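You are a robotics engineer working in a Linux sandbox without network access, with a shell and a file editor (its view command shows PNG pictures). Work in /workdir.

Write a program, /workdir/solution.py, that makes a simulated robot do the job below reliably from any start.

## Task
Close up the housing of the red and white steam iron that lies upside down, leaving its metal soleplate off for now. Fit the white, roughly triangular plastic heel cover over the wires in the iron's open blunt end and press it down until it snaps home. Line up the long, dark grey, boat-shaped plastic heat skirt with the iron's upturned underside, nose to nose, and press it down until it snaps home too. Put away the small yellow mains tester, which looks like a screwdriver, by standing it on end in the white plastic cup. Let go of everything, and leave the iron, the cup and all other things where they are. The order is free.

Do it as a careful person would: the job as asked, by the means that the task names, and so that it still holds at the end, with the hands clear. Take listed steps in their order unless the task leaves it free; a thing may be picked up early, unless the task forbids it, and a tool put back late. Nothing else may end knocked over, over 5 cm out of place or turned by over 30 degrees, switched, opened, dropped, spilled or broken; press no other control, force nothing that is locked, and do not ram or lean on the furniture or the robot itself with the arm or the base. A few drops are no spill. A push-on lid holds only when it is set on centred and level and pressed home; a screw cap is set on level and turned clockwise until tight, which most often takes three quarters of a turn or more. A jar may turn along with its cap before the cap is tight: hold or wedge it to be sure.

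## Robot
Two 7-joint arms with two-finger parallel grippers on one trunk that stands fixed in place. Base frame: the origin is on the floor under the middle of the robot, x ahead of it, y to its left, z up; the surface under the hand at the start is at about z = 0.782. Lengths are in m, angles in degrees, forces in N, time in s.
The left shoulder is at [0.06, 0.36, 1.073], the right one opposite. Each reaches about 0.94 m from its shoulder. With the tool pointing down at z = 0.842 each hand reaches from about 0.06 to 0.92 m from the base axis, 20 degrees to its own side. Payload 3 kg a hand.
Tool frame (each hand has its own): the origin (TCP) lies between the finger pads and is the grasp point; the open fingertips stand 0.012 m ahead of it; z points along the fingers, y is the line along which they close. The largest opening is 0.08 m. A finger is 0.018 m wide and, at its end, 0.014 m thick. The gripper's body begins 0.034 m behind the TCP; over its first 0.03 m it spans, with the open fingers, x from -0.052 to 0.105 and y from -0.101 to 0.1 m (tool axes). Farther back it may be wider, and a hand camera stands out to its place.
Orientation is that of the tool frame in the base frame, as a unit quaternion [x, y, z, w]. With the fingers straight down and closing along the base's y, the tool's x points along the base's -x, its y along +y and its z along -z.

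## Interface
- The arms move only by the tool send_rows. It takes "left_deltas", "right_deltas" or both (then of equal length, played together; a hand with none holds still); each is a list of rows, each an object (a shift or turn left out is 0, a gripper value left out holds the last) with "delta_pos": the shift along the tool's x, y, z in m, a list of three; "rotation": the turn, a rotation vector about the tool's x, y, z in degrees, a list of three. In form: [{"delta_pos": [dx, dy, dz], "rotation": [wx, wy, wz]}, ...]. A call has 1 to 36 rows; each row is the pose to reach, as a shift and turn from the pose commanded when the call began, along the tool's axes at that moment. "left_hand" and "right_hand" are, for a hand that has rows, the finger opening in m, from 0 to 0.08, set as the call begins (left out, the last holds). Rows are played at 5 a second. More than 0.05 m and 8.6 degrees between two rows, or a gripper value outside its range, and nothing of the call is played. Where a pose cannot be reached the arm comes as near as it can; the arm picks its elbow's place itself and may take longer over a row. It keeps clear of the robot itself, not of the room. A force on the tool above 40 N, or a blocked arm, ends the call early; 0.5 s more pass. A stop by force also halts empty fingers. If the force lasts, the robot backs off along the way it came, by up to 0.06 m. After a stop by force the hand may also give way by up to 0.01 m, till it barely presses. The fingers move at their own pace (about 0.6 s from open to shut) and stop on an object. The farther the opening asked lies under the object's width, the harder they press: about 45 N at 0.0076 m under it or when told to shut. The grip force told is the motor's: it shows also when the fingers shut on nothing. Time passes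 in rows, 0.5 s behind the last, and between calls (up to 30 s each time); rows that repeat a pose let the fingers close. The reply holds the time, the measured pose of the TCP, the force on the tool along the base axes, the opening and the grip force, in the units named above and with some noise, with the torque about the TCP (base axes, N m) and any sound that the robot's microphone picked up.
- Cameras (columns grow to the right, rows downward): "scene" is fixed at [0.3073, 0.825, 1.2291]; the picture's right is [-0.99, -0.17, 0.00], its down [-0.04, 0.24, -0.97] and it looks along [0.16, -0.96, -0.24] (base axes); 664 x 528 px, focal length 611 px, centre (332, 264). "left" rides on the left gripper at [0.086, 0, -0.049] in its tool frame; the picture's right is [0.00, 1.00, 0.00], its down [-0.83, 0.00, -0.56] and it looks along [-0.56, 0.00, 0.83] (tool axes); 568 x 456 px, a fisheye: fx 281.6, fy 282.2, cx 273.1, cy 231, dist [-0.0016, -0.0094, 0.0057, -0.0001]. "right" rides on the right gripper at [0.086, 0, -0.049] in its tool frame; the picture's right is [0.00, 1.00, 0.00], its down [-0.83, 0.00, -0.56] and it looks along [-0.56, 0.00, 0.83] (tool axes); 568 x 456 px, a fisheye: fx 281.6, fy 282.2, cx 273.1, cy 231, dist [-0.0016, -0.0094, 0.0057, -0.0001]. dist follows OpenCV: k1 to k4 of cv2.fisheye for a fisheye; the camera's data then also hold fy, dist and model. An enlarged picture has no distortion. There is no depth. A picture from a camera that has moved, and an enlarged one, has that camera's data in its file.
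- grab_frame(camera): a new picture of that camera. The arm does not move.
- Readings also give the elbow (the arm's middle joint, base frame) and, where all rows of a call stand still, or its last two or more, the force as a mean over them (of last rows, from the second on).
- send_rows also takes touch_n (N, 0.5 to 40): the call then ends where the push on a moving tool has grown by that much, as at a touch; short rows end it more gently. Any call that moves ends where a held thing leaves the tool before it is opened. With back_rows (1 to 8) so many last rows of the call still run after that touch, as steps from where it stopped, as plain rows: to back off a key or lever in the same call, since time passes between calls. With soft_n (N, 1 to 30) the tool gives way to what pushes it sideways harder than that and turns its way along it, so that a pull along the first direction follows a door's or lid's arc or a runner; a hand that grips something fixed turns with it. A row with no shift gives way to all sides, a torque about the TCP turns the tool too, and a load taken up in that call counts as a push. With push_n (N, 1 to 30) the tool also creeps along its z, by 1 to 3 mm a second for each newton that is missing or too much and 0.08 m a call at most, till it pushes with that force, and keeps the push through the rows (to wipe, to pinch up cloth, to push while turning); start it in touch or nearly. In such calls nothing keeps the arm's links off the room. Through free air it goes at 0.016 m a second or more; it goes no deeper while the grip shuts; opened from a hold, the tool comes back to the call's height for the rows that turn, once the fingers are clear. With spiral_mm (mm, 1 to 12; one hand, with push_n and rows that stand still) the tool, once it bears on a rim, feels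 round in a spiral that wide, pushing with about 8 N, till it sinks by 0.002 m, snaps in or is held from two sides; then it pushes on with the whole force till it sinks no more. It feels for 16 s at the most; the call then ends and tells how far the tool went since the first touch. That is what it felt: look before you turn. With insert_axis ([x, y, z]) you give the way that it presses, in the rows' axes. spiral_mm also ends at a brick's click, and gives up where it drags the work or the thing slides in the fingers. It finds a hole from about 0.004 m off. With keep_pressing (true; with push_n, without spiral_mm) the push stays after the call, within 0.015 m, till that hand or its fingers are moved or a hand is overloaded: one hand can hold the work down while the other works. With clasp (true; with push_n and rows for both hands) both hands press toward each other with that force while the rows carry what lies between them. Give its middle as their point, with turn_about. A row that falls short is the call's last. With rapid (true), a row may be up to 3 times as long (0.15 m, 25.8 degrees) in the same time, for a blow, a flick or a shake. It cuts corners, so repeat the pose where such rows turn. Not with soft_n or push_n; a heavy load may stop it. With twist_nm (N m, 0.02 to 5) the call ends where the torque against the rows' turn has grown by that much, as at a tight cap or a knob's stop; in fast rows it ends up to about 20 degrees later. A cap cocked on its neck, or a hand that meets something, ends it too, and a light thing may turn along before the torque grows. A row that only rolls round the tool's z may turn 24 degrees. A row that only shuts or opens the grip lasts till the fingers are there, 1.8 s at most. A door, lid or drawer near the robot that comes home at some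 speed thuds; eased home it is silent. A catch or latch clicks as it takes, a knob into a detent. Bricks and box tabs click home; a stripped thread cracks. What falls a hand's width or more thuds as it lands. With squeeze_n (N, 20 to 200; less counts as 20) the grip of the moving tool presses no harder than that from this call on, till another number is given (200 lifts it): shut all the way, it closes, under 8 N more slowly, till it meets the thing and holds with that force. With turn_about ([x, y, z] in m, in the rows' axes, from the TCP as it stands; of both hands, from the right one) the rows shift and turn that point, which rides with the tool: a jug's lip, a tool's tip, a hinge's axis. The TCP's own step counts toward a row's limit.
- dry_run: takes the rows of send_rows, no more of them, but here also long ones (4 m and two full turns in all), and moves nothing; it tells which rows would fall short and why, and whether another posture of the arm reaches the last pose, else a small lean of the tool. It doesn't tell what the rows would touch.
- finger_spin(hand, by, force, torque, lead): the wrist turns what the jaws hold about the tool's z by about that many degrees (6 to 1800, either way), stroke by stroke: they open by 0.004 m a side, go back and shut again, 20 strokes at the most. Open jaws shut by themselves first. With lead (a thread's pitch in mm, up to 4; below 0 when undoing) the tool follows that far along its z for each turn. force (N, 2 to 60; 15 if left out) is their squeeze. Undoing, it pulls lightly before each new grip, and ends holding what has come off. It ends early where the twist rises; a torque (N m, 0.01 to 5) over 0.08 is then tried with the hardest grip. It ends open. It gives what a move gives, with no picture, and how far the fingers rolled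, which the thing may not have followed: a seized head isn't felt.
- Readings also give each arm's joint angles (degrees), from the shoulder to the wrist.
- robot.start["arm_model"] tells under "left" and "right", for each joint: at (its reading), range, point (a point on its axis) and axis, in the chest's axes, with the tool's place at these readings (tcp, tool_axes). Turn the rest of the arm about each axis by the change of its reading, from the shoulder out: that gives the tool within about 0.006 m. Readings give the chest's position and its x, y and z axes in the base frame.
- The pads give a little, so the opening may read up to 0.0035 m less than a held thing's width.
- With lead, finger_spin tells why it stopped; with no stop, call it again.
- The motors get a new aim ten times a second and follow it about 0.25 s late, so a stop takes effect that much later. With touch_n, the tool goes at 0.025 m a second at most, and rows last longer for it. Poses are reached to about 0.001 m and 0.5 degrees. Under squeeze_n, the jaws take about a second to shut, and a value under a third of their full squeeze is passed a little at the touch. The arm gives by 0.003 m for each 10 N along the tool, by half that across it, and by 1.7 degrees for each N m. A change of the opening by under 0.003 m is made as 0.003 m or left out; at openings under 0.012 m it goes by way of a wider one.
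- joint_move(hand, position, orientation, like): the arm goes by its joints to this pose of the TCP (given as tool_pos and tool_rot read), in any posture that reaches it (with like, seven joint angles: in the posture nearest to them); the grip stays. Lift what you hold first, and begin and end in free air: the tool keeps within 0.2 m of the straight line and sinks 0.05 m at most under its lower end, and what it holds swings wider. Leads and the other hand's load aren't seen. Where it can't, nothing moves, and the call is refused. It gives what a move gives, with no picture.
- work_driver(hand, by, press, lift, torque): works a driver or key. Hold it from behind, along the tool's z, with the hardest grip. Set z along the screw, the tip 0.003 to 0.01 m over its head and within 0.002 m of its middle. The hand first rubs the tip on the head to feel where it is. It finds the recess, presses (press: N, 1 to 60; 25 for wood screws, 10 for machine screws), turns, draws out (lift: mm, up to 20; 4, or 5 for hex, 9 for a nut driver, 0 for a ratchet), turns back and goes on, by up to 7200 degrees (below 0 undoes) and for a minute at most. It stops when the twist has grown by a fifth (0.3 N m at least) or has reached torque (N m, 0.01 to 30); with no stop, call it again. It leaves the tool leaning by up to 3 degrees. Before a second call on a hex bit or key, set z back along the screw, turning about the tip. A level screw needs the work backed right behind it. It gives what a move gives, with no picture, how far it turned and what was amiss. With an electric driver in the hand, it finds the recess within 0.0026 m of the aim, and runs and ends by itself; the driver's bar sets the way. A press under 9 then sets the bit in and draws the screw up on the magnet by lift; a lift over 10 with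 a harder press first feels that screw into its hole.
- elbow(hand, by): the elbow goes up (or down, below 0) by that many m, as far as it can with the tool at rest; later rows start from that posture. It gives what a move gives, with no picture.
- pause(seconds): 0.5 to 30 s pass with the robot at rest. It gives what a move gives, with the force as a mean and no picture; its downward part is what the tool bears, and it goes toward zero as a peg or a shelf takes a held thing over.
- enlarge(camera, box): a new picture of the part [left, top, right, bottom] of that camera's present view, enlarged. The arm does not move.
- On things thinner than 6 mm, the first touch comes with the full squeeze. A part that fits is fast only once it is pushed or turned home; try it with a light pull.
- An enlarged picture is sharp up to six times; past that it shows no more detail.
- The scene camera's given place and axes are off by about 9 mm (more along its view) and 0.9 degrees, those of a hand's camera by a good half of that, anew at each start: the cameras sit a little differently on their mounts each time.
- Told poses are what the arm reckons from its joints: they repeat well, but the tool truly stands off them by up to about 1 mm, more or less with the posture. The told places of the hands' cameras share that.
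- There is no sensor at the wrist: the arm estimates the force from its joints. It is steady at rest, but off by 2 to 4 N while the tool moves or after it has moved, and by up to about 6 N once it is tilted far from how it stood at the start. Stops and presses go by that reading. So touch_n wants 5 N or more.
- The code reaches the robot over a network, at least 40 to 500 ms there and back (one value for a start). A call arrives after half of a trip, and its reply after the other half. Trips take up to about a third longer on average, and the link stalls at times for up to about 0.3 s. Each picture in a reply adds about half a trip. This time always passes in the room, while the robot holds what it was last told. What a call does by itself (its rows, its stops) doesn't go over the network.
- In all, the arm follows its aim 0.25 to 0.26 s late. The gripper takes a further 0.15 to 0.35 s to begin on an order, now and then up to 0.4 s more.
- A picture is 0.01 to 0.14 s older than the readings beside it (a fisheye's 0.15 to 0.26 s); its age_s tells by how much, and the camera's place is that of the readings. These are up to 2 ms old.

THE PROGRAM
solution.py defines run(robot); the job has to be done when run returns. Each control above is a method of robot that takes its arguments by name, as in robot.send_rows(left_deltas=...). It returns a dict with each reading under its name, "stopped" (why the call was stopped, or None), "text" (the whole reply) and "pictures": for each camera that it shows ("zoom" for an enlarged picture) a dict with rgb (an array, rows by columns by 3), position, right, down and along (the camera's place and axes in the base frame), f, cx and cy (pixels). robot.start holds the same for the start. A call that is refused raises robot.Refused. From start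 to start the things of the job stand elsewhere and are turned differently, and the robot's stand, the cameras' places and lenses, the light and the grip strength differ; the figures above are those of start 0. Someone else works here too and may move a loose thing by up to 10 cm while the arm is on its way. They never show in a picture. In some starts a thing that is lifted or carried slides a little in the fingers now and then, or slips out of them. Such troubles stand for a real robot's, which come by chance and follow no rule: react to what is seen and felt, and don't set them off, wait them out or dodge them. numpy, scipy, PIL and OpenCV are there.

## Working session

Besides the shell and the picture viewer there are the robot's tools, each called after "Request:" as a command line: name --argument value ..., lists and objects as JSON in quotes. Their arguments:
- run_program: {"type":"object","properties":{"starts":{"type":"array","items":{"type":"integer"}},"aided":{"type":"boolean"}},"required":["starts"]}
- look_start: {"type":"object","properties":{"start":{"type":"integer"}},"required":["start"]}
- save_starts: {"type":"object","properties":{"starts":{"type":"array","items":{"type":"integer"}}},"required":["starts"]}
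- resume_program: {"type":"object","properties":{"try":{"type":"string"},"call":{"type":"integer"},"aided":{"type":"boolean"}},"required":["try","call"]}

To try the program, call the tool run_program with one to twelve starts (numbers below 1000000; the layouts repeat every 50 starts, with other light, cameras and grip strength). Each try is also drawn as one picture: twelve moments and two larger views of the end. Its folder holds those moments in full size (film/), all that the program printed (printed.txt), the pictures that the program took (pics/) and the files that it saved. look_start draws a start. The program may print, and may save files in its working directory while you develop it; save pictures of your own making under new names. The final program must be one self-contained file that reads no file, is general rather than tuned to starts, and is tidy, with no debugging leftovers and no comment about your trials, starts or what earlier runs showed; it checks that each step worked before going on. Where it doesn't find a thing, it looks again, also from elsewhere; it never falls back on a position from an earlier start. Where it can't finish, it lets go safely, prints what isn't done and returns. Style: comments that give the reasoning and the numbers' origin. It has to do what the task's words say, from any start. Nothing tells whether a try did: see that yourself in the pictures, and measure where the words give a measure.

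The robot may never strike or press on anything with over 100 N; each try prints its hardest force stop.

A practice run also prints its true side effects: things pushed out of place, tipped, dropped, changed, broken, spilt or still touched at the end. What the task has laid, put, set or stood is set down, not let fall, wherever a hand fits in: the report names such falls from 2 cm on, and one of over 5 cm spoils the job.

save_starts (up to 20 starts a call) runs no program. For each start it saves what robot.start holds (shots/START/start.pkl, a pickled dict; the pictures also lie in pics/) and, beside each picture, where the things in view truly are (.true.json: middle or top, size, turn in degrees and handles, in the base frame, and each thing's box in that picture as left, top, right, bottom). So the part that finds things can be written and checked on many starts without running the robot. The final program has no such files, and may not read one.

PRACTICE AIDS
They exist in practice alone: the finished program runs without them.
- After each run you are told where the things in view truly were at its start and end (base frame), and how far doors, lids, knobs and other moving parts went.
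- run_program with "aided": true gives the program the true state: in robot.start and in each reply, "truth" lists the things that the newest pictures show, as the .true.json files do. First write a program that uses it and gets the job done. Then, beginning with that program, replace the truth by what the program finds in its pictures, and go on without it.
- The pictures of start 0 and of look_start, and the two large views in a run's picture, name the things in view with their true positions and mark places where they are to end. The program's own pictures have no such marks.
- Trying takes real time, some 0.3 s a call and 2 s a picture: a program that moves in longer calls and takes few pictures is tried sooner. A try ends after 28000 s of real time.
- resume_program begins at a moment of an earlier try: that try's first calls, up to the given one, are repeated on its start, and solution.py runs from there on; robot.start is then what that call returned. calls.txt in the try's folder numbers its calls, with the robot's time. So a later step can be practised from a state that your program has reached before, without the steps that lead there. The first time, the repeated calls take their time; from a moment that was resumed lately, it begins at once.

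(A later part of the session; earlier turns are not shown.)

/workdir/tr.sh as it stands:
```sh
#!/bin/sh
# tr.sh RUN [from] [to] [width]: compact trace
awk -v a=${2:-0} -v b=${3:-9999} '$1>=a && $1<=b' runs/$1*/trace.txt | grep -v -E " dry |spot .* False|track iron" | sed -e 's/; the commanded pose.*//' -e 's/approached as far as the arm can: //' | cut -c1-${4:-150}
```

Request:
run_program --starts '[151,152,153,154,155,156,157,158,159,160,161,162]'

```text
start 151: the program ran to its end; ended at 343 s after 156 calls; force stops 0; side effects: none; picture: runs/107_start151/film.png
truly, at the start (base frame, m): steam iron housing middle [0.901, -0.016, 0.867], turned 66.0 degrees; yellow mains tester middle [0.486, -0.08, 0.788], turned -90.0 degrees; plastic cup middle [0.385, 0.064, 0.83], turned 39.0 degrees; iron soleplate middle [0.713, -0.085, 0.815], turned 147.0 degrees; steel terminal screw middle [0.767, -0.143, 0.823], turned to 0.0 degrees (shut 0.0, open 1080.0); black rag middle [0.676, -0.375, 0.799], its own corners [[0.662, -0.21, 0.785], [0.586, -0.525, 0.785], [0.706, -0.524, 0.785], [0.779, -0.232, 0.809]], 56% lying open; brass terminal screw middle [0.789, -0.11, 0.823], turned to 360.0 degrees (shut 0.0, open 1080.0); small screw middle [0.776, -0.277, 0.809], turned -140.0 degrees; iron heel cover middle [0.541, 0.149, 0.789], turned -56.0 degrees; red steam seal middle [0.733, 0.112, 0.809], turned -90.0 degrees; bit case lid middle [0.779, 0.15, 0.819], turned to -0.0 degrees (shut 0.0, open 165.0); screwdriver bit case middle [0.776, 0.158, 0.81], turned -63.0 degrees; iron heat skirt middle [0.882, 0.016, 0.941], turned 57.0 degrees; steel spring clip middle [0.793, -0.36, 0.808], turned -148.0 degrees; pliers handle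 middle [0.822, -0.315, 0.812], turned to 0.0 degrees (shut 0.0, open 32.0); long red screwdriver middle [0.783, -0.189, 0.816], turned -87.0 degrees
truly, at the end (base frame, m): steam iron housing middle [0.902, -0.015, 0.867], turned 66.0 degrees; yellow mains tester middle [0.399, 0.075, 0.848], turned 60.0 degrees; plastic cup middle [0.385, 0.064, 0.83], turned 39.0 degrees; black rag middle [0.676, -0.375, 0.799], its own corners [[0.662, -0.21, 0.785], [0.586, -0.525, 0.785], [0.706, -0.524, 0.785], [0.779, -0.232, 0.809]], 56% lying open; fan motor shaft middle [0.789, -0.594, 0.913], turned to -0.0 degrees (shut 0.0, open 360.0); large fibre router front antenna middle [0.814, 0.421, 0.838], turned to 4.4 degrees (shut 4.0, open 95.0); white fan capacitor middle [0.809, -0.405, 0.818], turned -36.0 degrees; steel spring clip middle [0.793, -0.36, 0.808], turned -148.0 degrees; small screw middle [0.776, -0.277, 0.809], turned -140.0 degrees; ceiling fan motor middle [0.789, -0.594, 0.823], turned -90.0 degrees; pliers handle middle [0.822, -0.315, 0.812], turned to 0.0 degrees (shut 0.0, open 32.0); small screw middle [0.838, -0.414, 0.809], turned -170.0 degrees
truly, parts that move: steel terminal screw turns from 0 (shut) to 1080 (open) degrees: 0 at the start, 0 to 0 on the way, 0 at the end; brass terminal screw turns from 0 (shut) to 1080 (open) degrees: 360 at the start, 360 to 360 on the way, 360 at the end; bit case lid turns from 0 (shut) to 165 (open) degrees: -0 at the start, -0 to -0 on the way, -0 at the end; pliers handle turns from 0 (shut) to 32 (open) degrees: 0 at the start, 0 to 0 on the way, 0 at the end; fan motor shaft turns from 0 (shut) to 360 (open) degrees: -0 at the start, -0 to -0 on the way, -0 at the end; skirt's neutral contact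 slides from 0 (shut) to 2 (open) mm: -0 at the start, -0 to -0 on the way, -0 at the end; skirt's live contact slides from 0 (shut) to 2 (open) mm: -0 at the start, -0 to -0 on the way, -0 at the end; large fibre router front antenna turns from 4 (shut) to 95 (open) degrees: 4.4 at the start, 4.4 to 4.4 on the way, 4.4 at the end
The mains tester is in place.
The heat skirt is in place.
The heel cover is in place.

start 152: the program ran to its end; ended at 268 s after 135 calls; force stops 0; side effects: none; picture: runs/107_start152/film.png
truly, at the start (base frame, m): steam iron housing middle [0.901, -0.016, 0.867], turned 66.0 degrees; yellow mains tester middle [0.486, -0.08, 0.788], turned -90.0 degrees; plastic cup middle [0.321, 0.033, 0.83], turned -21.0 degrees; iron soleplate middle [0.713, -0.085, 0.815], turned 147.0 degrees; black rag middle [0.676, -0.375, 0.799], its own corners [[0.662, -0.21, 0.785], [0.586, -0.525, 0.785], [0.706, -0.524, 0.785], [0.779, -0.232, 0.809]], 56% lying open; iron heel cover middle [0.541, 0.149, 0.789], turned -56.0 degrees; bit case lid middle [0.779, 0.15, 0.819], turned to -0.0 degrees (shut 0.0, open 165.0); red steam seal middle [0.733, 0.112, 0.809], turned -90.0 degrees; iron heat skirt middle [0.882, 0.016, 0.941], turned 57.0 degrees; steel spring clip middle [0.793, -0.36, 0.808], turned -148.0 degrees; pliers handle middle [0.822, -0.314, 0.812], turned to 0.0 degrees (shut 0.0, open 32.0); screwdriver bit case middle [0.776, 0.158, 0.81], turned -63.0 degrees; long red screwdriver middle [0.783, -0.189, 0.816], turned -87.0 degrees; red pliers middle [0.837, -0.326, 0.813], turned 38.0 degrees
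truly, at the end (base frame, m): steam iron housing middle [0.902, -0.015, 0.867], turned 66.0 degrees; yellow mains tester middle [0.334, 0.045, 0.848], turned 59.0 degrees; plastic cup middle [0.321, 0.033, 0.83], turned -21.0 degrees; black rag middle [0.676, -0.375, 0.799], its own corners [[0.662, -0.21, 0.785], [0.586, -0.525, 0.785], [0.706, -0.524, 0.785], [0.779, -0.232, 0.809]], 56% lying open; fan motor shaft middle [0.789, -0.594, 0.913], turned to -0.0 degrees (shut 0.0, open 360.0); large fibre router front antenna middle [0.814, 0.421, 0.838], turned to 4.4 degrees (shut 4.0, open 95.0); white fan capacitor middle [0.809, -0.404, 0.818], turned -36.0 degrees; steel spring clip middle [0.793, -0.36, 0.808], turned -148.0 degrees; small screw middle [0.776, -0.277, 0.809], turned -140.0 degrees; ceiling fan motor middle [0.789, -0.594, 0.823], turned -90.0 degrees; pliers handle middle [0.822, -0.314, 0.812], turned to 0.0 degrees (shut 0.0, open 32.0); small screw middle [0.838, -0.414, 0.809], turned -170.0 degrees; fan canopy middle [0.877, -0.401, 0.841], turned -162.0 degrees
truly, parts that move: bit case lid turns from 0 (shut) to 165 (open) degrees: -0 at the start, -0 to -0 on the way, -0 at the end; pliers handle turns from 0 (shut) to 32 (open) degrees: 0 at the start, 0 to 0 on the way, 0 at the end; fan motor shaft turns from 0 (shut) to 360 (open) degrees: -0 at the start, -0 to -0 on the way, -0 at the end; skirt's neutral contact slides from 0 (shut) to 2 (open) mm: -0 at the start, -0 to -0 on the way, -0 at the end; skirt's live contact slides from 0 (shut) to 2 (open) mm: -0 at the start, -0 to -0 on the way, -0 at the end; brass terminal screw turns from 0 (shut) to 1080 (open) degrees: 360 at the start, 360 to 360 on the way, 360 at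 the end; steel terminal screw turns from 0 (shut) to 1080 (open) degrees: 0 at the start, 0 to 0 on the way, 0 at the end; large fibre router front antenna turns from 4 (shut) to 95 (open) degrees: 4.4 at the start, 4.4 to 4.4 on the way, 4.4 at the end
The mains tester is in place.
The heat skirt is in place.
The heel cover is in place.

start 153: the program ran to its end; ended at 332 s after 155 calls; force stops 0; side effects: none; picture: runs/107_start153/film.png
truly, at the start (base frame, m): steam iron housing middle [0.901, -0.066, 0.867], turned 66.0 degrees; yellow mains tester middle [0.486, -0.13, 0.788], turned -90.0 degrees; plastic cup middle [0.346, -0.103, 0.83], turned -149.0 degrees; iron heel cover middle [0.541, 0.099, 0.789], turned -56.0 degrees; red steam seal middle [0.733, 0.062, 0.809], turned -90.0 degrees; bit case lid middle [0.779, 0.1, 0.819], turned to -0.0 degrees (shut 0.0, open 165.0); screwdriver bit case middle [0.776, 0.108, 0.81], turned -63.0 degrees; black rag middle [0.676, -0.425, 0.799], its own corners [[0.662, -0.26, 0.785], [0.586, -0.575, 0.785], [0.706, -0.574, 0.785], [0.779, -0.282, 0.809]], 56% lying open; iron heat skirt middle [0.882, -0.034, 0.941], turned 57.0 degrees; iron soleplate middle [0.713, -0.135, 0.815], turned 147.0 degrees; steel spring clip middle [0.793, -0.41, 0.808], turned -148.0 degrees; large fibre router front antenna middle [0.814, 0.371, 0.838], turned to 4.4 degrees (shut 4.0, open 95.0)
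truly, at the end (base frame, m): steam iron housing middle [0.902, -0.065, 0.867], turned 66.0 degrees; yellow mains tester middle [0.359, -0.092, 0.848], turned 60.0 degrees; plastic cup middle [0.346, -0.103, 0.83], turned -149.0 degrees; black rag middle [0.676, -0.425, 0.799], its own corners [[0.662, -0.26, 0.785], [0.586, -0.575, 0.785], [0.706, -0.574, 0.785], [0.779, -0.282, 0.809]], 56% lying open; fan motor shaft middle [0.789, -0.644, 0.913], turned to -0.0 degrees (shut 0.0, open 360.0); large fibre router front antenna middle [0.814, 0.371, 0.838], turned to 4.4 degrees (shut 4.0, open 95.0); white fan capacitor middle [0.809, -0.454, 0.818], turned -36.0 degrees; steel spring clip middle [0.793, -0.41, 0.808], turned -148.0 degrees; small screw middle [0.776, -0.327, 0.809], turned -140.0 degrees; pliers handle middle [0.822, -0.364, 0.812], turned to 0.0 degrees (shut 0.0, open 32.0); red pliers middle [0.837, -0.376, 0.813], turned 38.0 degrees; iron heel cover middle [0.836, -0.196, 0.869], turned 66.0 degrees; small screw middle [0.838, -0.464, 0.809], turned -170.0 degrees
truly, parts that move: bit case lid turns from 0 (shut) to 165 (open) degrees: -0 at the start, -0 to -0 on the way, -0 at the end; large fibre router front antenna turns from 4 (shut) to 95 (open) degrees: 4.4 at the start, 4.4 to 4.4 on the way, 4.4 at the end; fan motor shaft turns from 0 (shut) to 360 (open) degrees: -0 at the start, -0 to -0 on the way, -0 at the end; pliers handle turns from 0 (shut) to 32 (open) degrees: 0 at the start, 0 to 0 on the way, 0 at the end; large fibre router back antenna turns from 18 (shut) to 95 (open) degrees: 17.7 at the start, 17.7 to 17.7 on the way, 17.7 at the end; skirt's neutral contact slides from 0 (shut) to 2 (open) mm: -0 at the start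, -0 to -0 on the way, -0 at the end; skirt's live contact slides from 0 (shut) to 2 (open) mm: -0 at the start, -0 to -0 on the way, -0 at the end; brass terminal screw turns from 0 (shut) to 1080 (open) degrees: 360 at the start, 360 to 360 on the way, 360 at the end
The mains tester is in place.
The heat skirt is in place.
The heel cover is in place.

start 154: the program ran to its end; ended at 390 s after 178 calls; force stops 0; side effects: none; picture: runs/107_start154/film.png
truly, at the start (base frame, m): steam iron housing middle [0.951, -0.066, 0.867], turned 66.0 degrees; yellow mains tester middle [0.536, -0.13, 0.788], turned -90.0 degrees; plastic cup middle [0.347, -0.049, 0.83], turned 26.0 degrees; black rag middle [0.726, -0.425, 0.799], its own corners [[0.712, -0.26, 0.785], [0.636, -0.575, 0.785], [0.756, -0.574, 0.785], [0.829, -0.282, 0.809]], 56% lying open; iron heel cover middle [0.591, 0.099, 0.789], turned -56.0 degrees; iron soleplate middle [0.763, -0.135, 0.815], turned 147.0 degrees; steel spring clip middle [0.843, -0.41, 0.808], turned -148.0 degrees
truly, at the end (base frame, m): steam iron housing middle [0.952, -0.066, 0.867], turned 65.0 degrees; yellow mains tester middle [0.36, -0.037, 0.848], turned 60.0 degrees; plastic cup middle [0.347, -0.049, 0.83], turned 25.0 degrees; black rag middle [0.726, -0.425, 0.799], its own corners [[0.712, -0.26, 0.785], [0.636, -0.575, 0.785], [0.756, -0.574, 0.785], [0.829, -0.282, 0.809]], 56% lying open; fan motor shaft middle [0.839, -0.644, 0.913], turned to -0.0 degrees (shut 0.0, open 360.0); large fibre router front antenna middle [0.864, 0.371, 0.838], turned to 4.4 degrees (shut 4.0, open 95.0); small screw middle [0.826, -0.327, 0.809], turned -140.0 degrees
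truly, parts that move: fan motor shaft turns from 0 (shut) to 360 (open) degrees: -0 at the start, -0 to -0 on the way, -0 at the end; bit case lid turns from 0 (shut) to 165 (open) degrees: -0 at the start, -0 to -0 on the way, -0 at the end; skirt's neutral contact slides from 0 (shut) to 2 (open) mm: -0 at the start, -0 to -0 on the way, -0 at the end; skirt's live contact slides from 0 (shut) to 2 (open) mm: -0 at the start, -0 to -0 on the way, -0 at the end; brass terminal screw turns from 0 (shut) to 1080 (open) degrees: 360 at the start, 360 to 360 on the way, 360 at the end; steel terminal screw turns from 0 (shut) to 1080 (open) degrees: 0 at the start, 0 to 0 on the way, 0 at the end; large fibre router front antenna turns from 4 (shut) to 95 (open) degrees: 4.4 at the start, 4.4 to 4.4 on the way, 4.4 at the end; large fibre router back antenna turns from 18 (shut) to 95 (open) degrees: 17.7 at the start, 17.7 to 17.7 on the way, 17.7 at the end
The mains tester is in place.
The heat skirt is in place.
Setback: the heel cover slipped out of the left hand.
Setback: the heel cover slipped out of the left hand.
The heel cover is in place.

start 155: the program ran to its end; ended at 287 s after 136 calls; force stops 0; side effects: none; picture: runs/107_start155/film.png
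truly, at the start (base frame, m): steam iron housing middle [0.951, -0.066, 0.867], turned 66.0 degrees; yellow mains tester middle [0.536, -0.13, 0.788], turned -90.0 degrees; plastic cup middle [0.319, -0.075, 0.83], turned -118.0 degrees; iron heel cover middle [0.591, 0.099, 0.789], turned -56.0 degrees; iron soleplate middle [0.763, -0.135, 0.815], turned 147.0 degrees; black rag middle [0.726, -0.425, 0.799], its own corners [[0.712, -0.26, 0.785], [0.636, -0.575, 0.785], [0.756, -0.574, 0.785], [0.829, -0.282, 0.809]], 56% lying open; red steam seal middle [0.783, 0.062, 0.809], turned -90.0 degrees; bit case lid middle [0.829, 0.1, 0.819], turned to -0.0 degrees (shut 0.0, open 165.0); screwdriver bit case middle [0.826, 0.108, 0.81], turned -63.0 degrees
truly, at the end (base frame, m): steam iron housing middle [0.952, -0.065, 0.867], turned 66.0 degrees; yellow mains tester middle [0.332, -0.064, 0.848], turned 60.0 degrees; plastic cup middle [0.319, -0.075, 0.83], turned -118.0 degrees; black rag middle [0.726, -0.425, 0.799], its own corners [[0.712, -0.26, 0.785], [0.636, -0.575, 0.785], [0.756, -0.574, 0.785], [0.829, -0.282, 0.809]], 56% lying open; fan motor shaft middle [0.839, -0.644, 0.913], turned to -0.0 degrees (shut 0.0, open 360.0); large fibre router front antenna middle [0.864, 0.371, 0.838], turned to 4.4 degrees (shut 4.0, open 95.0); small screw middle [0.826, -0.327, 0.809], turned -140.0 degrees; steel spring clip middle [0.843, -0.41, 0.808], turned -148.0 degrees
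truly, parts that move: bit case lid turns from 0 (shut) to 165 (open) degrees: -0 at the start, -0 to -0 on the way, -0 at the end; fan motor shaft turns from 0 (shut) to 360 (open) degrees: -0 at the start, -0 to -0 on the way, -0 at the end; skirt's neutral contact slides from 0 (shut) to 2 (open) mm: -0 at the start, -0 to -0 on the way, -0 at the end; skirt's live contact slides from 0 (shut) to 2 (open) mm: -0 at the start, -0 to -0 on the way, -0 at the end; brass terminal screw turns from 0 (shut) to 1080 (open) degrees: 360 at the start, 360 to 360 on the way, 360 at the end; steel terminal screw turns from 0 (shut) to 1080 (open) degrees: 0 at the start, 0 to 0 on the way, 0 at the end; large fibre router front antenna turns from 4 (shut) to 95 (open) degrees: 4.4 at the start, 4.4 to 4.4 on the way, 4.4 at the end; large fibre router back antenna turns from 18 (shut) to 95 (open) degrees: 17.7 at the start, 17.7 to 17.7 on the way, 17.7 at the end
The mains tester is in place.
The heat skirt is in place.
The heel cover is in place.

start 156: the program ran to its end; ended at 317 s after 138 calls; force stops 0; side effects: none; picture: runs/107_start156/film.png
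truly, at the start (base frame, m): steam iron housing middle [0.901, -0.066, 0.867], turned 66.0 degrees; yellow mains tester middle [0.486, -0.13, 0.788], turned -90.0 degrees; plastic cup middle [0.322, 0.028, 0.83], turned -37.0 degrees; large fibre router front antenna middle [0.814, 0.371, 0.838], turned to 4.4 degrees (shut 4.0, open 95.0); bit case lid middle [0.779, 0.1, 0.819], turned to -0.0 degrees (shut 0.0, open 165.0); screwdriver bit case middle [0.776, 0.108, 0.81], turned -63.0 degrees; red steam seal middle [0.733, 0.062, 0.809], turned -90.0 degrees; large fibre router middle [0.885, 0.296, 0.831], turned -40.0 degrees; iron heel cover middle [0.541, 0.099, 0.789], turned -56.0 degrees; power adapter box middle [0.88, 0.302, 0.797], turned -40.0 degrees; iron heat skirt middle [0.882, -0.034, 0.941], turned 57.0 degrees; large fibre router back antenna middle [0.974, 0.13, 0.87], turned to 17.7 degrees (shut 18.0, open 95.0); black rag middle [0.676, -0.425, 0.799], its own corners [[0.662, -0.26, 0.785], [0.586, -0.575, 0.785], [0.706, -0.574, 0.785], [0.779, -0.282, 0.809]], 56% lying open
truly, at the end (base frame, m): steam iron housing middle [0.902, -0.064, 0.867], turned 66.0 degrees; yellow mains tester middle [0.335, 0.041, 0.848], turned 60.0 degrees; plastic cup middle [0.322, 0.028, 0.83], turned -36.0 degrees; black rag middle [0.676, -0.425, 0.799], its own corners [[0.662, -0.26, 0.785], [0.586, -0.575, 0.785], [0.706, -0.574, 0.785], [0.779, -0.282, 0.809]], 56% lying open; fan motor shaft middle [0.789, -0.644, 0.913], turned to -0.0 degrees (shut 0.0, open 360.0); large fibre router front antenna middle [0.814, 0.371, 0.838], turned to 4.4 degrees (shut 4.0, open 95.0); white fan capacitor middle [0.809, -0.455, 0.818], turned -36.0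 degrees; steel spring clip middle [0.793, -0.41, 0.808], turned -148.0 degrees; small screw middle [0.776, -0.327, 0.809], turned -140.0 degrees; pliers handle middle [0.822, -0.365, 0.812], turned to 0.0 degrees (shut 0.0, open 32.0); red pliers middle [0.837, -0.377, 0.813], turned 38.0 degrees; iron heel cover middle [0.835, -0.194, 0.869], turned 66.0 degrees; small screw middle [0.838, -0.464, 0.809], turned -170.0 degrees
truly, parts that move: large fibre router front antenna turns from 4 (shut) to 95 (open) degrees: 4.4 at the start, 4.4 to 4.4 on the way, 4.4 at the end; bit case lid turns from 0 (shut) to 165 (open) degrees: -0 at the start, -0 to -0 on the way, -0 at the end; large fibre router back antenna turns from 18 (shut) to 95 (open) degrees: 17.7 at the start, 17.7 to 17.7 on the way, 17.7 at the end; fan motor shaft turns from 0 (shut) to 360 (open) degrees: -0 at the start, -0 to -0 on the way, -0 at the end; pliers handle turns from 0 (shut) to 32 (open) degrees: 0 at the start, 0 to 0 on the way, 0 at the end; skirt's neutral contact slides from 0 (shut) to 2 (open) mm: -0 at the start, -0 to -0 on the way, -0 at the end; skirt's live contact slides from 0 (shut) to 2 (open) mm: -0 at the start, -0 to -0 on the way, -0 at the end; brass terminal screw turns from 0 (shut) to 1080 (open) degrees: 360 at the start, 360 to 360 on the way, 360 at the end
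The mains tester is in place.
The heat skirt is in place.
The heel cover is in place.

start 157: the program ran to its end; ended at 434 s after 218 calls; force stops 1, the hardest at 40 N; side effects: none; picture: runs/107_start157/film.png
truly, at the start (base frame, m): steam iron housing middle [0.951, -0.066, 0.867], turned 66.0 degrees; yellow mains tester middle [0.536, -0.13, 0.788], turned -90.0 degrees; plastic cup middle [0.392, -0.096, 0.83], turned 134.0 degrees; black rag middle [0.726, -0.425, 0.799], its own corners [[0.712, -0.26, 0.785], [0.636, -0.575, 0.785], [0.756, -0.574, 0.785], [0.829, -0.282, 0.809]], 56% lying open; iron soleplate middle [0.763, -0.135, 0.815], turned 147.0 degrees; steel spring clip middle [0.843, -0.41, 0.808], turned -148.0 degrees; iron heel cover middle [0.591, 0.099, 0.789], turned -56.0 degrees; pliers handle middle [0.872, -0.365, 0.812], turned to 0.0 degrees (shut 0.0, open 32.0); white fan capacitor middle [0.859, -0.455, 0.818], turned -36.0 degrees; red pliers middle [0.887, -0.377, 0.813], turned 38.0 degrees; long red screwdriver middle [0.833, -0.239, 0.816], turned -87.0 degrees
truly, at the end (base frame, m): steam iron housing middle [0.952, -0.065, 0.867], turned 65.0 degrees; yellow mains tester middle [0.404, -0.085, 0.848], turned 60.0 degrees; plastic cup middle [0.392, -0.096, 0.83], turned 134.0 degrees; black rag middle [0.726, -0.425, 0.799], its own corners [[0.712, -0.26, 0.785], [0.636, -0.575, 0.785], [0.756, -0.574, 0.785], [0.829, -0.282, 0.809]], 56% lying open; fan motor shaft middle [0.839, -0.644, 0.913], turned to -0.0 degrees (shut 0.0, open 360.0); large fibre router front antenna middle [0.864, 0.371, 0.838], turned to 4.4 degrees (shut 4.0, open 95.0); small screw middle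 [0.826, -0.327, 0.809], turned -140.0 degrees
truly, parts that move: pliers handle turns from 0 (shut) to 32 (open) degrees: 0 at the start, 0 to 0 on the way, 0 at the end; fan motor shaft turns from 0 (shut) to 360 (open) degrees: -0 at the start, -0 to -0 on the way, -0 at the end; bit case lid turns from 0 (shut) to 165 (open) degrees: -0 at the start, -0 to -0 on the way, -0 at the end; skirt's neutral contact slides from 0 (shut) to 2 (open) mm: -0 at the start, -0 to -0 on the way, -0 at the end; skirt's live contact slides from 0 (shut) to 2 (open) mm: -0 at the start, -0 to -0 on the way, -0 at the end; brass terminal screw turns from 0 (shut) to 1080 (open) degrees: 360 at the start, 360 to 360 on the way, 360 at the end; steel terminal screw turns from 0 (shut) to 1080 (open) degrees: 0 at the start, 0 to 0 on the way, 0 at the end; large fibre router front antenna turns from 4 (shut) to 95 (open) degrees: 4.4 at the start, 4.4 to 4.4 on the way, 4.4 at the end
The mains tester is in place.
Setback: the heat skirt did not snap home.
Setback: the heat skirt did not snap home.
The heat skirt is in place.
The heel cover is in place.

start 158: the program ran to its end; ended at 320 s after 160 calls; force stops 0; side effects: none; picture: runs/107_start158/film.png
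truly, at the start (base frame, m): steam iron housing middle [0.901, -0.016, 0.867], turned 66.0 degrees; yellow mains tester middle [0.486, -0.08, 0.788], turned -90.0 degrees; plastic cup middle [0.296, 0.039, 0.83], turned -147.0 degrees; iron heel cover middle [0.541, 0.149, 0.789], turned -56.0 degrees; black rag middle [0.676, -0.375, 0.799], its own corners [[0.662, -0.21, 0.785], [0.586, -0.525, 0.785], [0.706, -0.524, 0.785], [0.779, -0.232, 0.809]], 56% lying open; red steam seal middle [0.733, 0.112, 0.809], turned -90.0 degrees; bit case lid middle [0.779, 0.15, 0.819], turned to -0.0 degrees (shut 0.0, open 165.0); screwdriver bit case middle [0.776, 0.158, 0.81], turned -63.0 degrees; iron soleplate middle [0.713, -0.085, 0.815], turned 147.0 degrees; steel spring clip middle [0.793, -0.36, 0.808], turned -148.0 degrees; pliers handle middle [0.822, -0.315, 0.812], turned to 0.0 degrees (shut 0.0, open 32.0); white fan capacitor middle [0.809, -0.405, 0.818], turned -36.0 degrees; red pliers middle [0.837, -0.327, 0.813], turned 38.0 degrees; iron heat skirt middle [0.882, 0.016, 0.941], turned 57.0 degrees; large fibre router front antenna middle [0.814, 0.421, 0.838], turned to 4.4 degrees (shut 4.0, open 95.0); long red screwdriver middle [0.783, -0.189, 0.816], turned -87.0 degrees
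truly, at the end (base frame, m): steam iron housing middle [0.902, -0.015, 0.867], turned 66.0 degrees; yellow mains tester middle [0.308, 0.051, 0.848], turned 60.0 degrees; plastic cup middle [0.296, 0.039, 0.83], turned -147.0 degrees; black rag middle [0.676, -0.375, 0.799], its own corners [[0.662, -0.21, 0.785], [0.586, -0.525, 0.785], [0.706, -0.524, 0.785], [0.779, -0.232, 0.809]], 56% lying open; fan motor shaft middle [0.789, -0.594, 0.913], turned to -0.0 degrees (shut 0.0, open 360.0); large fibre router front antenna middle [0.814, 0.421, 0.838], turned to 4.4 degrees (shut 4.0, open 95.0); white fan capacitor middle [0.809, -0.405, 0.818], turned -36.0 degrees; steel spring clip middle [0.793, -0.36, 0.808], turned -148.0 degrees; small screw middle [0.776, -0.277, 0.809], turned -140.0 degrees; ceiling fan motor middle [0.789, -0.594, 0.823], turned -90.0 degrees; small screw middle [0.838, -0.414, 0.809], turned -170.0 degrees; pliers handle middle [0.822, -0.315, 0.812], turned to 0.0 degrees (shut 0.0, open 32.0); fan canopy middle [0.877, -0.401, 0.841], turned -162.0 degrees; red pliers middle [0.837, -0.327, 0.813], turned 38.0 degrees
truly, parts that move: bit case lid turns from 0 (shut) to 165 (open) degrees: -0 at the start, -0 to -0 on the way, -0 at the end; pliers handle turns from 0 (shut) to 32 (open) degrees: 0 at the start, 0 to 0 on the way, 0 at the end; large fibre router front antenna turns from 4 (shut) to 95 (open) degrees: 4.4 at the start, 4.4 to 4.4 on the way, 4.4 at the end; fan motor shaft turns from 0 (shut) to 360 (open) degrees: -0 at the start, -0 to -0 on the way, -0 at the end; skirt's neutral contact slides from 0 (shut) to 2 (open) mm: -0 at the start, -0 to -0 on the way, -0 at the end; skirt's live contact slides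 from 0 (shut) to 2 (open) mm: -0 at the start, -0 to -0 on the way, -0 at the end; brass terminal screw turns from 0 (shut) to 1080 (open) degrees: 360 at the start, 360 to 360 on the way, 360 at the end; steel terminal screw turns from 0 (shut) to 1080 (open) degrees: 0 at the start, 0 to 0 on the way, 0 at the end
The mains tester is in place.
The heat skirt is in place.
Setback: the heel cover slipped out of the left hand.
The heel cover is in place.

start 159: the program ran to its end; ended at 271 s after 137 calls; force stops 0; side effects: none; picture: runs/107_start159/film.png
truly, at the start (base frame, m): steam iron housing middle [0.901, -0.066, 0.867], turned 66.0 degrees; yellow mains tester middle [0.486, -0.13, 0.788], turned -90.0 degrees; plastic cup middle [0.289, -0.005, 0.83], turned -121.0 degrees; iron heel cover middle [0.541, 0.099, 0.789], turned -56.0 degrees; red steam seal middle [0.733, 0.062, 0.809], turned -90.0 degrees; bit case lid middle [0.779, 0.1, 0.819], turned to -0.0 degrees (shut 0.0, open 165.0); iron soleplate middle [0.713, -0.135, 0.815], turned 147.0 degrees; screwdriver bit case middle [0.776, 0.108, 0.81], turned -63.0 degrees
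truly, at the end (base frame, m): steam iron housing middle [0.901, -0.066, 0.867], turned 66.0 degrees; yellow mains tester middle [0.302, 0.007, 0.848], turned 60.0 degrees; plastic cup middle [0.289, -0.005, 0.83], turned -121.0 degrees; black rag middle [0.676, -0.425, 0.799], its own corners [[0.662, -0.26, 0.785], [0.586, -0.575, 0.785], [0.706, -0.574, 0.785], [0.779, -0.282, 0.809]], 56% lying open; fan motor shaft middle [0.789, -0.644, 0.913], turned to -0.0 degrees (shut 0.0, open 360.0); large fibre router front antenna middle [0.814, 0.371, 0.838], turned to 4.4 degrees (shut 4.0, open 95.0); white fan capacitor middle [0.809, -0.455, 0.818], turned -36.0 degrees; steel spring clip middle [0.793, -0.41, 0.808], turned -148.0 degrees; small screw middle [0.776, -0.327, 0.809], turned -140.0 degrees; pliers handle middle [0.822, -0.365, 0.812], turned to 0.0 degrees (shut 0.0, open 32.0); red pliers middle [0.837, -0.377, 0.813], turned 38.0 degrees; iron heel cover middle [0.835, -0.197, 0.869], turned 66.0 degrees; small screw middle [0.838, -0.464, 0.809], turned -170.0 degrees
truly, parts that move: bit case lid turns from 0 (shut) to 165 (open) degrees: -0 at the start, -0 to -0 on the way, -0 at the end; fan motor shaft turns from 0 (shut) to 360 (open) degrees: -0 at the start, -0 to -0 on the way, -0 at the end; pliers handle turns from 0 (shut) to 32 (open) degrees: 0 at the start, 0 to 0 on the way, 0 at the end; large fibre router front antenna turns from 4 (shut) to 95 (open) degrees: 4.4 at the start, 4.4 to 4.4 on the way, 4.4 at the end; large fibre router back antenna turns from 18 (shut) to 95 (open) degrees: 17.7 at the start, 17.7 to 17.7 on the way, 17.7 at the end; skirt's neutral contact slides from 0 (shut) to 2 (open) mm: -0 at the start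, -0 to -0 on the way, -0 at the end; skirt's live contact slides from 0 (shut) to 2 (open) mm: -0 at the start, -0 to -0 on the way, -0 at the end; brass terminal screw turns from 0 (shut) to 1080 (open) degrees: 360 at the start, 360 to 360 on the way, 360 at the end
The mains tester is in place.
The heat skirt is in place.
The heel cover is in place.

start 160: the program ran to its end; ended at 285 s after 142 calls; force stops 0; side effects: none; picture: runs/107_start160/film.png
truly, at the start (base frame, m): steam iron housing middle [0.901, -0.066, 0.867], turned 66.0 degrees; yellow mains tester middle [0.486, -0.13, 0.788], turned -90.0 degrees; plastic cup middle [0.381, -0.041, 0.83], turned -59.0 degrees; iron heel cover middle [0.541, 0.099, 0.789], turned -56.0 degrees; red steam seal middle [0.733, 0.062, 0.809], turned -90.0 degrees; bit case lid middle [0.779, 0.1, 0.819], turned to -0.0 degrees (shut 0.0, open 165.0); black rag middle [0.676, -0.425, 0.799], its own corners [[0.662, -0.26, 0.785], [0.586, -0.575, 0.785], [0.706, -0.574, 0.785], [0.779, -0.282, 0.809]], 56% lying open; screwdriver bit case middle [0.776, 0.108, 0.81], turned -63.0 degrees; iron soleplate middle [0.713, -0.135, 0.815], turned 147.0 degrees; large fibre router front antenna middle [0.814, 0.371, 0.838], turned to 4.4 degrees (shut 4.0, open 95.0); steel spring clip middle [0.793, -0.41, 0.808], turned -148.0 degrees; pliers handle middle [0.822, -0.364, 0.812], turned to 0.0 degrees (shut 0.0, open 32.0); white fan capacitor middle [0.809, -0.454, 0.818], turned -36.0 degrees
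truly, at the end (base frame, m): steam iron housing middle [0.902, -0.065, 0.867], turned 66.0 degrees; yellow mains tester middle [0.394, -0.03, 0.848], turned 60.0 degrees; plastic cup middle [0.381, -0.041, 0.83], turned -59.0 degrees; black rag middle [0.676, -0.425, 0.799], its own corners [[0.662, -0.26, 0.785], [0.586, -0.575, 0.785], [0.706, -0.574, 0.785], [0.779, -0.282, 0.809]], 56% lying open; fan motor shaft middle [0.789, -0.644, 0.913], turned to -0.0 degrees (shut 0.0, open 360.0); large fibre router front antenna middle [0.814, 0.371, 0.838], turned to 4.4 degrees (shut 4.0, open 95.0); white fan capacitor middle [0.809, -0.454, 0.818], turned -36.0 degrees; steel spring clip middle [0.793, -0.41, 0.808], turned -148.0 degrees; small screw middle [0.776, -0.327, 0.809], turned -140.0 degrees; pliers handle middle [0.822, -0.364, 0.812], turned to 0.0 degrees (shut 0.0, open 32.0); red pliers middle [0.837, -0.376, 0.813], turned 38.0 degrees; iron heel cover middle [0.835, -0.196, 0.869], turned 66.0 degrees; small screw middle [0.838, -0.464, 0.809], turned -170.0 degrees
truly, parts that move: bit case lid turns from 0 (shut) to 165 (open) degrees: -0 at the start, -0 to -0 on the way, -0 at the end; large fibre router front antenna turns from 4 (shut) to 95 (open) degrees: 4.4 at the start, 4.4 to 4.4 on the way, 4.4 at the end; pliers handle turns from 0 (shut) to 32 (open) degrees: 0 at the start, 0 to 0 on the way, 0 at the end; fan motor shaft turns from 0 (shut) to 360 (open) degrees: -0 at the start, -0 to -0 on the way, -0 at the end; large fibre router back antenna turns from 18 (shut) to 95 (open) degrees: 17.7 at the start, 17.7 to 17.7 on the way, 17.7 at the end; skirt's neutral contact slides from 0 (shut) to 2 (open) mm: -0 at the start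, -0 to -0 on the way, -0 at the end; skirt's live contact slides from 0 (shut) to 2 (open) mm: -0 at the start, -0 to -0 on the way, -0 at the end; brass terminal screw turns from 0 (shut) to 1080 (open) degrees: 360 at the start, 360 to 360 on the way, 360 at the end
The mains tester is in place.
The heat skirt is in place.
The heel cover is in place.

start 161: the program ran to its end; ended at 379 s after 180 calls; force stops 0; side effects: none; picture: runs/107_start161/film.png
truly, at the start (base frame, m): steam iron housing middle [0.901, -0.066, 0.867], turned 66.0 degrees; yellow mains tester middle [0.486, -0.13, 0.788], turned -90.0 degrees; plastic cup middle [0.355, 0.029, 0.83], turned -105.0 degrees; iron heel cover middle [0.541, 0.099, 0.789], turned -56.0 degrees; red steam seal middle [0.733, 0.062, 0.809], turned -90.0 degrees; bit case lid middle [0.779, 0.1, 0.819], turned to -0.0 degrees (shut 0.0, open 165.0); iron soleplate middle [0.713, -0.135, 0.815], turned 147.0 degrees; screwdriver bit case middle [0.776, 0.108, 0.81], turned -63.0 degrees; black rag middle [0.676, -0.425, 0.799], its own corners [[0.662, -0.26, 0.785], [0.586, -0.575, 0.785], [0.706, -0.574, 0.785], [0.779, -0.282, 0.809]], 56% lying open; large fibre router front antenna middle [0.814, 0.371, 0.838], turned to 4.4 degrees (shut 4.0, open 95.0)
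truly, at the end (base frame, m): steam iron housing middle [0.903, -0.064, 0.867], turned 64.0 degrees; yellow mains tester middle [0.368, 0.041, 0.848], turned 59.0 degrees; plastic cup middle [0.355, 0.029, 0.83], turned -105.0 degrees; black rag middle [0.676, -0.425, 0.799], its own corners [[0.662, -0.26, 0.785], [0.586, -0.575, 0.785], [0.706, -0.574, 0.785], [0.779, -0.282, 0.809]], 56% lying open; fan motor shaft middle [0.789, -0.644, 0.913], turned to -0.0 degrees (shut 0.0, open 360.0); large fibre router front antenna middle [0.814, 0.371, 0.838], turned to 4.4 degrees (shut 4.0, open 95.0); white fan capacitor middle [0.809, -0.455, 0.818], turned -36.0 degrees; steel spring clip middle [0.793, -0.41, 0.808], turned -148.0 degrees; small screw middle [0.776, -0.327, 0.809], turned -140.0 degrees; pliers handle middle [0.822, -0.365, 0.812], turned to 0.0 degrees (shut 0.0, open 32.0); large fibre router power button middle [0.869, 0.363, 0.848], slid to -0.0 (shut 0.0, open 0.002); red pliers middle [0.837, -0.377, 0.813], turned 38.0 degrees; iron heel cover middle [0.833, -0.192, 0.869], turned 64.0 degrees; small screw middle [0.838, -0.464, 0.809], turned -170.0 degrees
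truly, parts that move: bit case lid turns from 0 (shut) to 165 (open) degrees: -0 at the start, -0 to -0 on the way, -0 at the end; large fibre router front antenna turns from 4 (shut) to 95 (open) degrees: 4.4 at the start, 4.4 to 4.4 on the way, 4.4 at the end; fan motor shaft turns from 0 (shut) to 360 (open) degrees: -0 at the start, -0 to -0 on the way, -0 at the end; pliers handle turns from 0 (shut) to 32 (open) degrees: 0 at the start, 0 to 0 on the way, 0 at the end; skirt's neutral contact slides from 0 (shut) to 2 (open) mm: -0 at the start, -0 to -0 on the way, -0 at the end; large fibre router back antenna turns from 18 (shut) to 95 (open) degrees: 17.7 at the start, 17.7 to 17.7 on the way, 17.7 at the end; skirt's live contact slides from 0 (shut) to 2 (open) mm: -0 at the start, -0 to -0 on the way, -0 at the end; brass terminal screw turns from 0 (shut) to 1080 (open) degrees: 360 at the start, 360 to 360 on the way, 360 at the end
The mains tester is in place.
Setback: the heat skirt did not snap home.
The heat skirt is in place.
The heel cover is in place.

start 162: the program ran to its end; ended at 316 s after 136 calls; force stops 0; side effects: none; picture: runs/107_start162/film.png
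truly, at the start (base frame, m): steam iron housing middle [0.901, -0.066, 0.867], turned 66.0 degrees; yellow mains tester middle [0.486, -0.13, 0.788], turned -90.0 degrees; plastic cup middle [0.364, -0.087, 0.83], turned 172.0 degrees; bit case lid middle [0.779, 0.1, 0.819], turned to -0.0 degrees (shut 0.0, open 165.0); large fibre router front antenna middle [0.814, 0.371, 0.838], turned to 4.4 degrees (shut 4.0, open 95.0); screwdriver bit case middle [0.776, 0.108, 0.81], turned -63.0 degrees; red steam seal middle [0.733, 0.062, 0.809], turned -90.0 degrees; iron heel cover middle [0.541, 0.099, 0.789], turned -56.0 degrees; large fibre router middle [0.885, 0.296, 0.831], turned -40.0 degrees; power adapter box middle [0.88, 0.302, 0.797], turned -40.0 degrees; iron heat skirt middle [0.882, -0.034, 0.941], turned 57.0 degrees; skirt screw middle [0.902, 0.14, 0.81], turned 165.0 degrees; large fibre router back antenna middle [0.974, 0.13, 0.87], turned to 17.7 degrees (shut 18.0, open 95.0); iron soleplate middle [0.713, -0.135, 0.815], turned 147.0 degrees
truly, at the end (base frame, m): steam iron housing middle [0.902, -0.065, 0.867], turned 65.0 degrees; yellow mains tester middle [0.378, -0.076, 0.848], turned 60.0 degrees; plastic cup middle [0.364, -0.087, 0.83], turned 172.0 degrees; black rag middle [0.676, -0.425, 0.799], its own corners [[0.662, -0.26, 0.785], [0.586, -0.575, 0.785], [0.706, -0.574, 0.785], [0.779, -0.282, 0.809]], 56% lying open; fan motor shaft middle [0.789, -0.644, 0.913], turned to -0.0 degrees (shut 0.0, open 360.0); large fibre router front antenna middle [0.814, 0.371, 0.838], turned to 4.4 degrees (shut 4.0, open 95.0); white fan capacitor middle [0.809, -0.455, 0.818], turned -36.0 degrees; steel spring clip middle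 [0.793, -0.41, 0.808], turned -148.0 degrees; small screw middle [0.776, -0.327, 0.809], turned -140.0 degrees; pliers handle middle [0.822, -0.365, 0.812], turned to 0.0 degrees (shut 0.0, open 32.0); red pliers middle [0.837, -0.377, 0.813], turned 38.0 degrees; iron heel cover middle [0.835, -0.195, 0.869], turned 65.0 degrees; small screw middle [0.838, -0.464, 0.809], turned -170.0 degrees
truly, parts that move: bit case lid turns from 0 (shut) to 165 (open) degrees: -0 at the start, -0 to -0 on the way, -0 at the end; large fibre router front antenna turns from 4 (shut) to 95 (open) degrees: 4.4 at the start, 4.4 to 4.4 on the way, 4.4 at the end; large fibre router back antenna turns from 18 (shut) to 95 (open) degrees: 17.7 at the start, 17.7 to 17.7 on the way, 17.7 at the end; fan motor shaft turns from 0 (shut) to 360 (open) degrees: -0 at the start, -0 to -0 on the way, -0 at the end; pliers handle turns from 0 (shut) to 32 (open) degrees: 0 at the start, 0 to 0 on the way, 0 at the end; skirt's neutral contact slides from 0 (shut) to 2 (open) mm: -0 at the start, -0 to -0 on the way, -0 at the end; skirt's live contact slides from 0 (shut) to 2 (open) mm: -0 at the start, -0 to -0 on the way, -0 at the end; brass terminal screw turns from 0 (shut) to 1080 (open) degrees: 360 at the start, 360 to 360 on the way, 360 at the end
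The mains tester is in place.
The heat skirt is in place.
The heel cover is in place.
```

```bash
cd /workdir; ./tr.sh 107_start157 50 175 190 | grep -v "way_to\|spot\|track mains\|track cup"; echo; ./tr.sh 107_start161 50 130 190 | grep -v "way_to\|spot\|track mains\|track cup"
```

```text
 53 140.8 track heat skirt [931.6 -33.2 928.3  57.3   1. ] [0.67, 0.67]
 55 143.1 track heat skirt [931.4 -32.9 928.   57.2   1. ] [0.64, 0.64]
 57 150.9 close_on right heat skirt 0.0026 [0]
 62 158.9 see_in_hand right heat skirt [-0.3 -0.4 -0.9 -0.2  0.7 -0.2] [0.72]
 62 158.9 see_on_iron [-0.6  0.3 11.9 -0.3 -0.2 -0. ] true 
 65 162.1 see_in_hand right heat skirt [-0.3 -0.3 -1.  -3.1  0.8  0. ] [0.61]
 65 162.1 see_on_iron [-0.1  1.5  4.6 -2.5  1.3  0.8] true 
 70 170.2 see_on_iron [ 2.2 -0.5  1.9  0.1 -0.2 -0.5] true 
 88 193.6 press_home False [2.2, -1.4, 4.3]
 88 193.6 SETBACK the heat skirt did not snap home
 95 209.2 track heat skirt [954.8 -43.3 928.1  65.2   1. ] [0.67, 0.67]
 97 211.5 track heat skirt [954.3 -43.2 927.9  65.2   1. ] [0.64, 0.64]
 99 219.1 close_on right heat skirt 0.0026 [0]
104 226.4 see_in_hand right heat skirt [-0.2  0.4 -1.3 -0.1  0.5  0. ] [0.71]
104 226.4 see_on_iron [-0.4  0.4 10.2 -0.1  0.3  0.3] true 
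107 229.6 see_in_hand right heat skirt [-0.2  0.6 -1.3 -3.   0.6  0.2] [0.61]
107 229.6 see_on_iron [-0.   0.3  4.8 -2.4  1.5 -0. ] true 
112 237.6 see_on_iron [ 0.8 -0.2  3.4  0.1 -0.3 -0.2] true 
126 256.0 ! ['stopped in row 2 (right hand): the force on the tool passed its limit at 40 N (the readings are from after the stop)
126 256.0 press_home False [0.7, -2.0, 4.2]
126 256.0 SETBACK the heat skirt did not snap home
133 272.0 track heat skirt [956.  -42.4 927.8  65.2   1. ] [0.66, 0.67]
135 274.3 track heat skirt [955.6 -42.1 928.   65.2   1. ] [0.64, 0.65]
137 281.9 close_on right heat skirt 0.0026 [0]
142 289.1 see_in_hand right heat skirt [-0.   0.4 -0.4 -0.2  0.4  0. ] [0.7]
142 289.1 see_on_iron [-0.8  2.4 11.  -0.   0.1  0.4] true 
145 292.2 see_in_hand right heat skirt [-0.1  0.1 -2.  -0.4  1.5 -0.2] [0.6]
145 292.2 see_on_iron [ 0.3 -0.1  3.3 -0.7  1.1 -0.4] true 
150 299.4 see_on_iron [-0.5  2.1  1.  -0.5 -0.2  0.4] true 
163 316.8 ! ['heard: snap']
164 318.2 press_home True [0.7, -0.9, 2.3]

 52 140.2 track heat skirt [882.  -33.9 928.8  57.1   1. ] [0.71]
 54 142.4 track heat skirt [881.9 -34.3 929.1  57.1   1. ] [0.65, 0.65]
 56 150.4 close_on right heat skirt 0.0025 [0]
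 61 158.5 see_in_hand right heat skirt [-0.5 -0.4 -0.8  0.2  0.5 -0.1] [0.75]
 61 158.5 see_on_iron [-1.4  1.7 10.2 -0.1  0.2  0.3] true 
 64 161.8 see_in_hand right heat skirt [-0.7 -0.5 -1.2  0.3  0.6 -0.2] [0.63]
 64 161.8 see_on_iron [-0.3  1.3  5.2  0.2 -0.2  0.4] true 
 69 169.1 see_on_iron [ 0.4 -0.9  0.6 -0.2 -0.3 -0.1] true 
 89 196.2 press_home False [-0.5, 0.4, 2.9]
 89 196.2 SETBACK the heat skirt did not snap home
 96 212.2 track heat skirt [904.9 -45.2 929.2  65.2   1. ] [0.7]
 98 214.5 track heat skirt [904.3 -45.6 929.1  65.2   1. ] [0.65, 0.66]
100 222.7 close_on right heat skirt 0.0025 [0]
105 229.7 see_in_hand right heat skirt [-0.4  0.7  0.4 -0.   0.3  0. ] [0.75]
105 229.7 see_on_iron [-0.7  0.9 13.3  0.3 -0.1  0.1] true 
108 233.4 see_in_hand right heat skirt [-0.1  2.4 -4.7 -0.3  0.2 -0.2] [0.64]
108 233.4 see_on_iron [-0.1  1.7  1.4 -0.9 -0.1  0. ] true 
113 241.2 see_on_iron [-0.1  1.5  1.8 -1.6  0.  -0. ] true 
125 258.2 ! ['heard: snap']
126 259.6 press_home True [-0.1, 0.4, 1.1]
```

```bash
cd /workdir; cat sm.py; python sm.py 107
```

```text
import glob,re,sys,collections,numpy as np
d=collections.defaultdict(list)
for r in sorted(glob.glob('runs/%s*'%sys.argv[1])):
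    ev=[]; J={}
    for l in open(r+'/joints.txt'):
        m=re.match(r'(\d+) (\w+) \[.*?\] \[(.*?)\] \[(.*?)\]',l)
        J[int(m[1])]=float(m[4].split(',')[2])
    for l in open(r+'/trace.txt'):
        n=int(l.split()[0])
        m=re.match(r'\s*\d+\s+[\d.]+ (track|spot|see_in_hand|spot_fallen) (.*?)\[.*\[([\d., ]+)\]\s*$',l)
        if m: d[m[1]+' '+m[2].strip()].append(max(float(x) for x in m[3].split(',')))
        if 'heard' in l: ev.append('%s@%d(%.0fN)'%(re.search(r'heard: (\w+)',l)[1],n,max(J.get(k,0) for k in (n-1,n))))
        if 'SETBACK' in l: ev.append('S@%d:'%n+l.split('SETBACK the ')[-1].strip()[:22])
        if 'press_home False' in l: ev.append('nosnap')
        if 'spot' in l and 'True' in l and n>27 and 'tester' in l: ev.append('respot')
    print(r[5:],*ev)
for k,v in d.items(): print(k,len(v),np.round(np.percentile(v,[0,50]),2),end='; ')
107_start151 respot snap@101(27N) snap@149(23N)
107_start152 snap@81(19N) snap@128(14N)
107_start153 respot snap@100(27N) snap@148(21N)
107_start154 snap@85(22N) S@107:heel cover slipped out thud@126(2N) S@126:heel cover slipped out snap@171(19N)
107_start155 snap@82(18N) snap@129(16N)
107_start156 snap@83(22N) snap@131(18N)
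107_start157 nosnap S@88:heat skirt did not sna nosnap S@126:heat skirt did not sna snap@163(20N) snap@211(19N)
107_start158 snap@83(24N) S@105:heel cover slipped out snap@153(20N)
107_start159 snap@82(21N) snap@130(20N)
107_start160 respot snap@87(22N) snap@135(17N)
107_start161 nosnap S@89:heat skirt did not sna snap@125(20N) snap@173(17N)
107_start162 snap@82(23N) snap@129(17N)
spot iron True 12 [0.59 0.7 ]; spot cup True 12 [0.37 0.44]; spot mains tester True 15 [0.49 0.54]; track mains tester 31 [0.62 0.76]; track cup 24 [0.63 0.72]; see_in_hand right mains tester 12 [0.7  0.79]; spot heat skirt True 12 [0.57 0.64]; track heat skirt 30 [0.63 0.67]; track iron 69 [0.68 0.79]; see_in_hand right heat skirt 30 [0.59 0.66]; spot heel cover True 12 [0.61 0.69]; track heel cover 30 [0.86 0.94]; see_in_hand left heel cover 12 [0.78 0.88]; see_in_hand right heel cover 12 [0.71 0.74]; spot_fallen True 3 [0.88 0.88]; 
```

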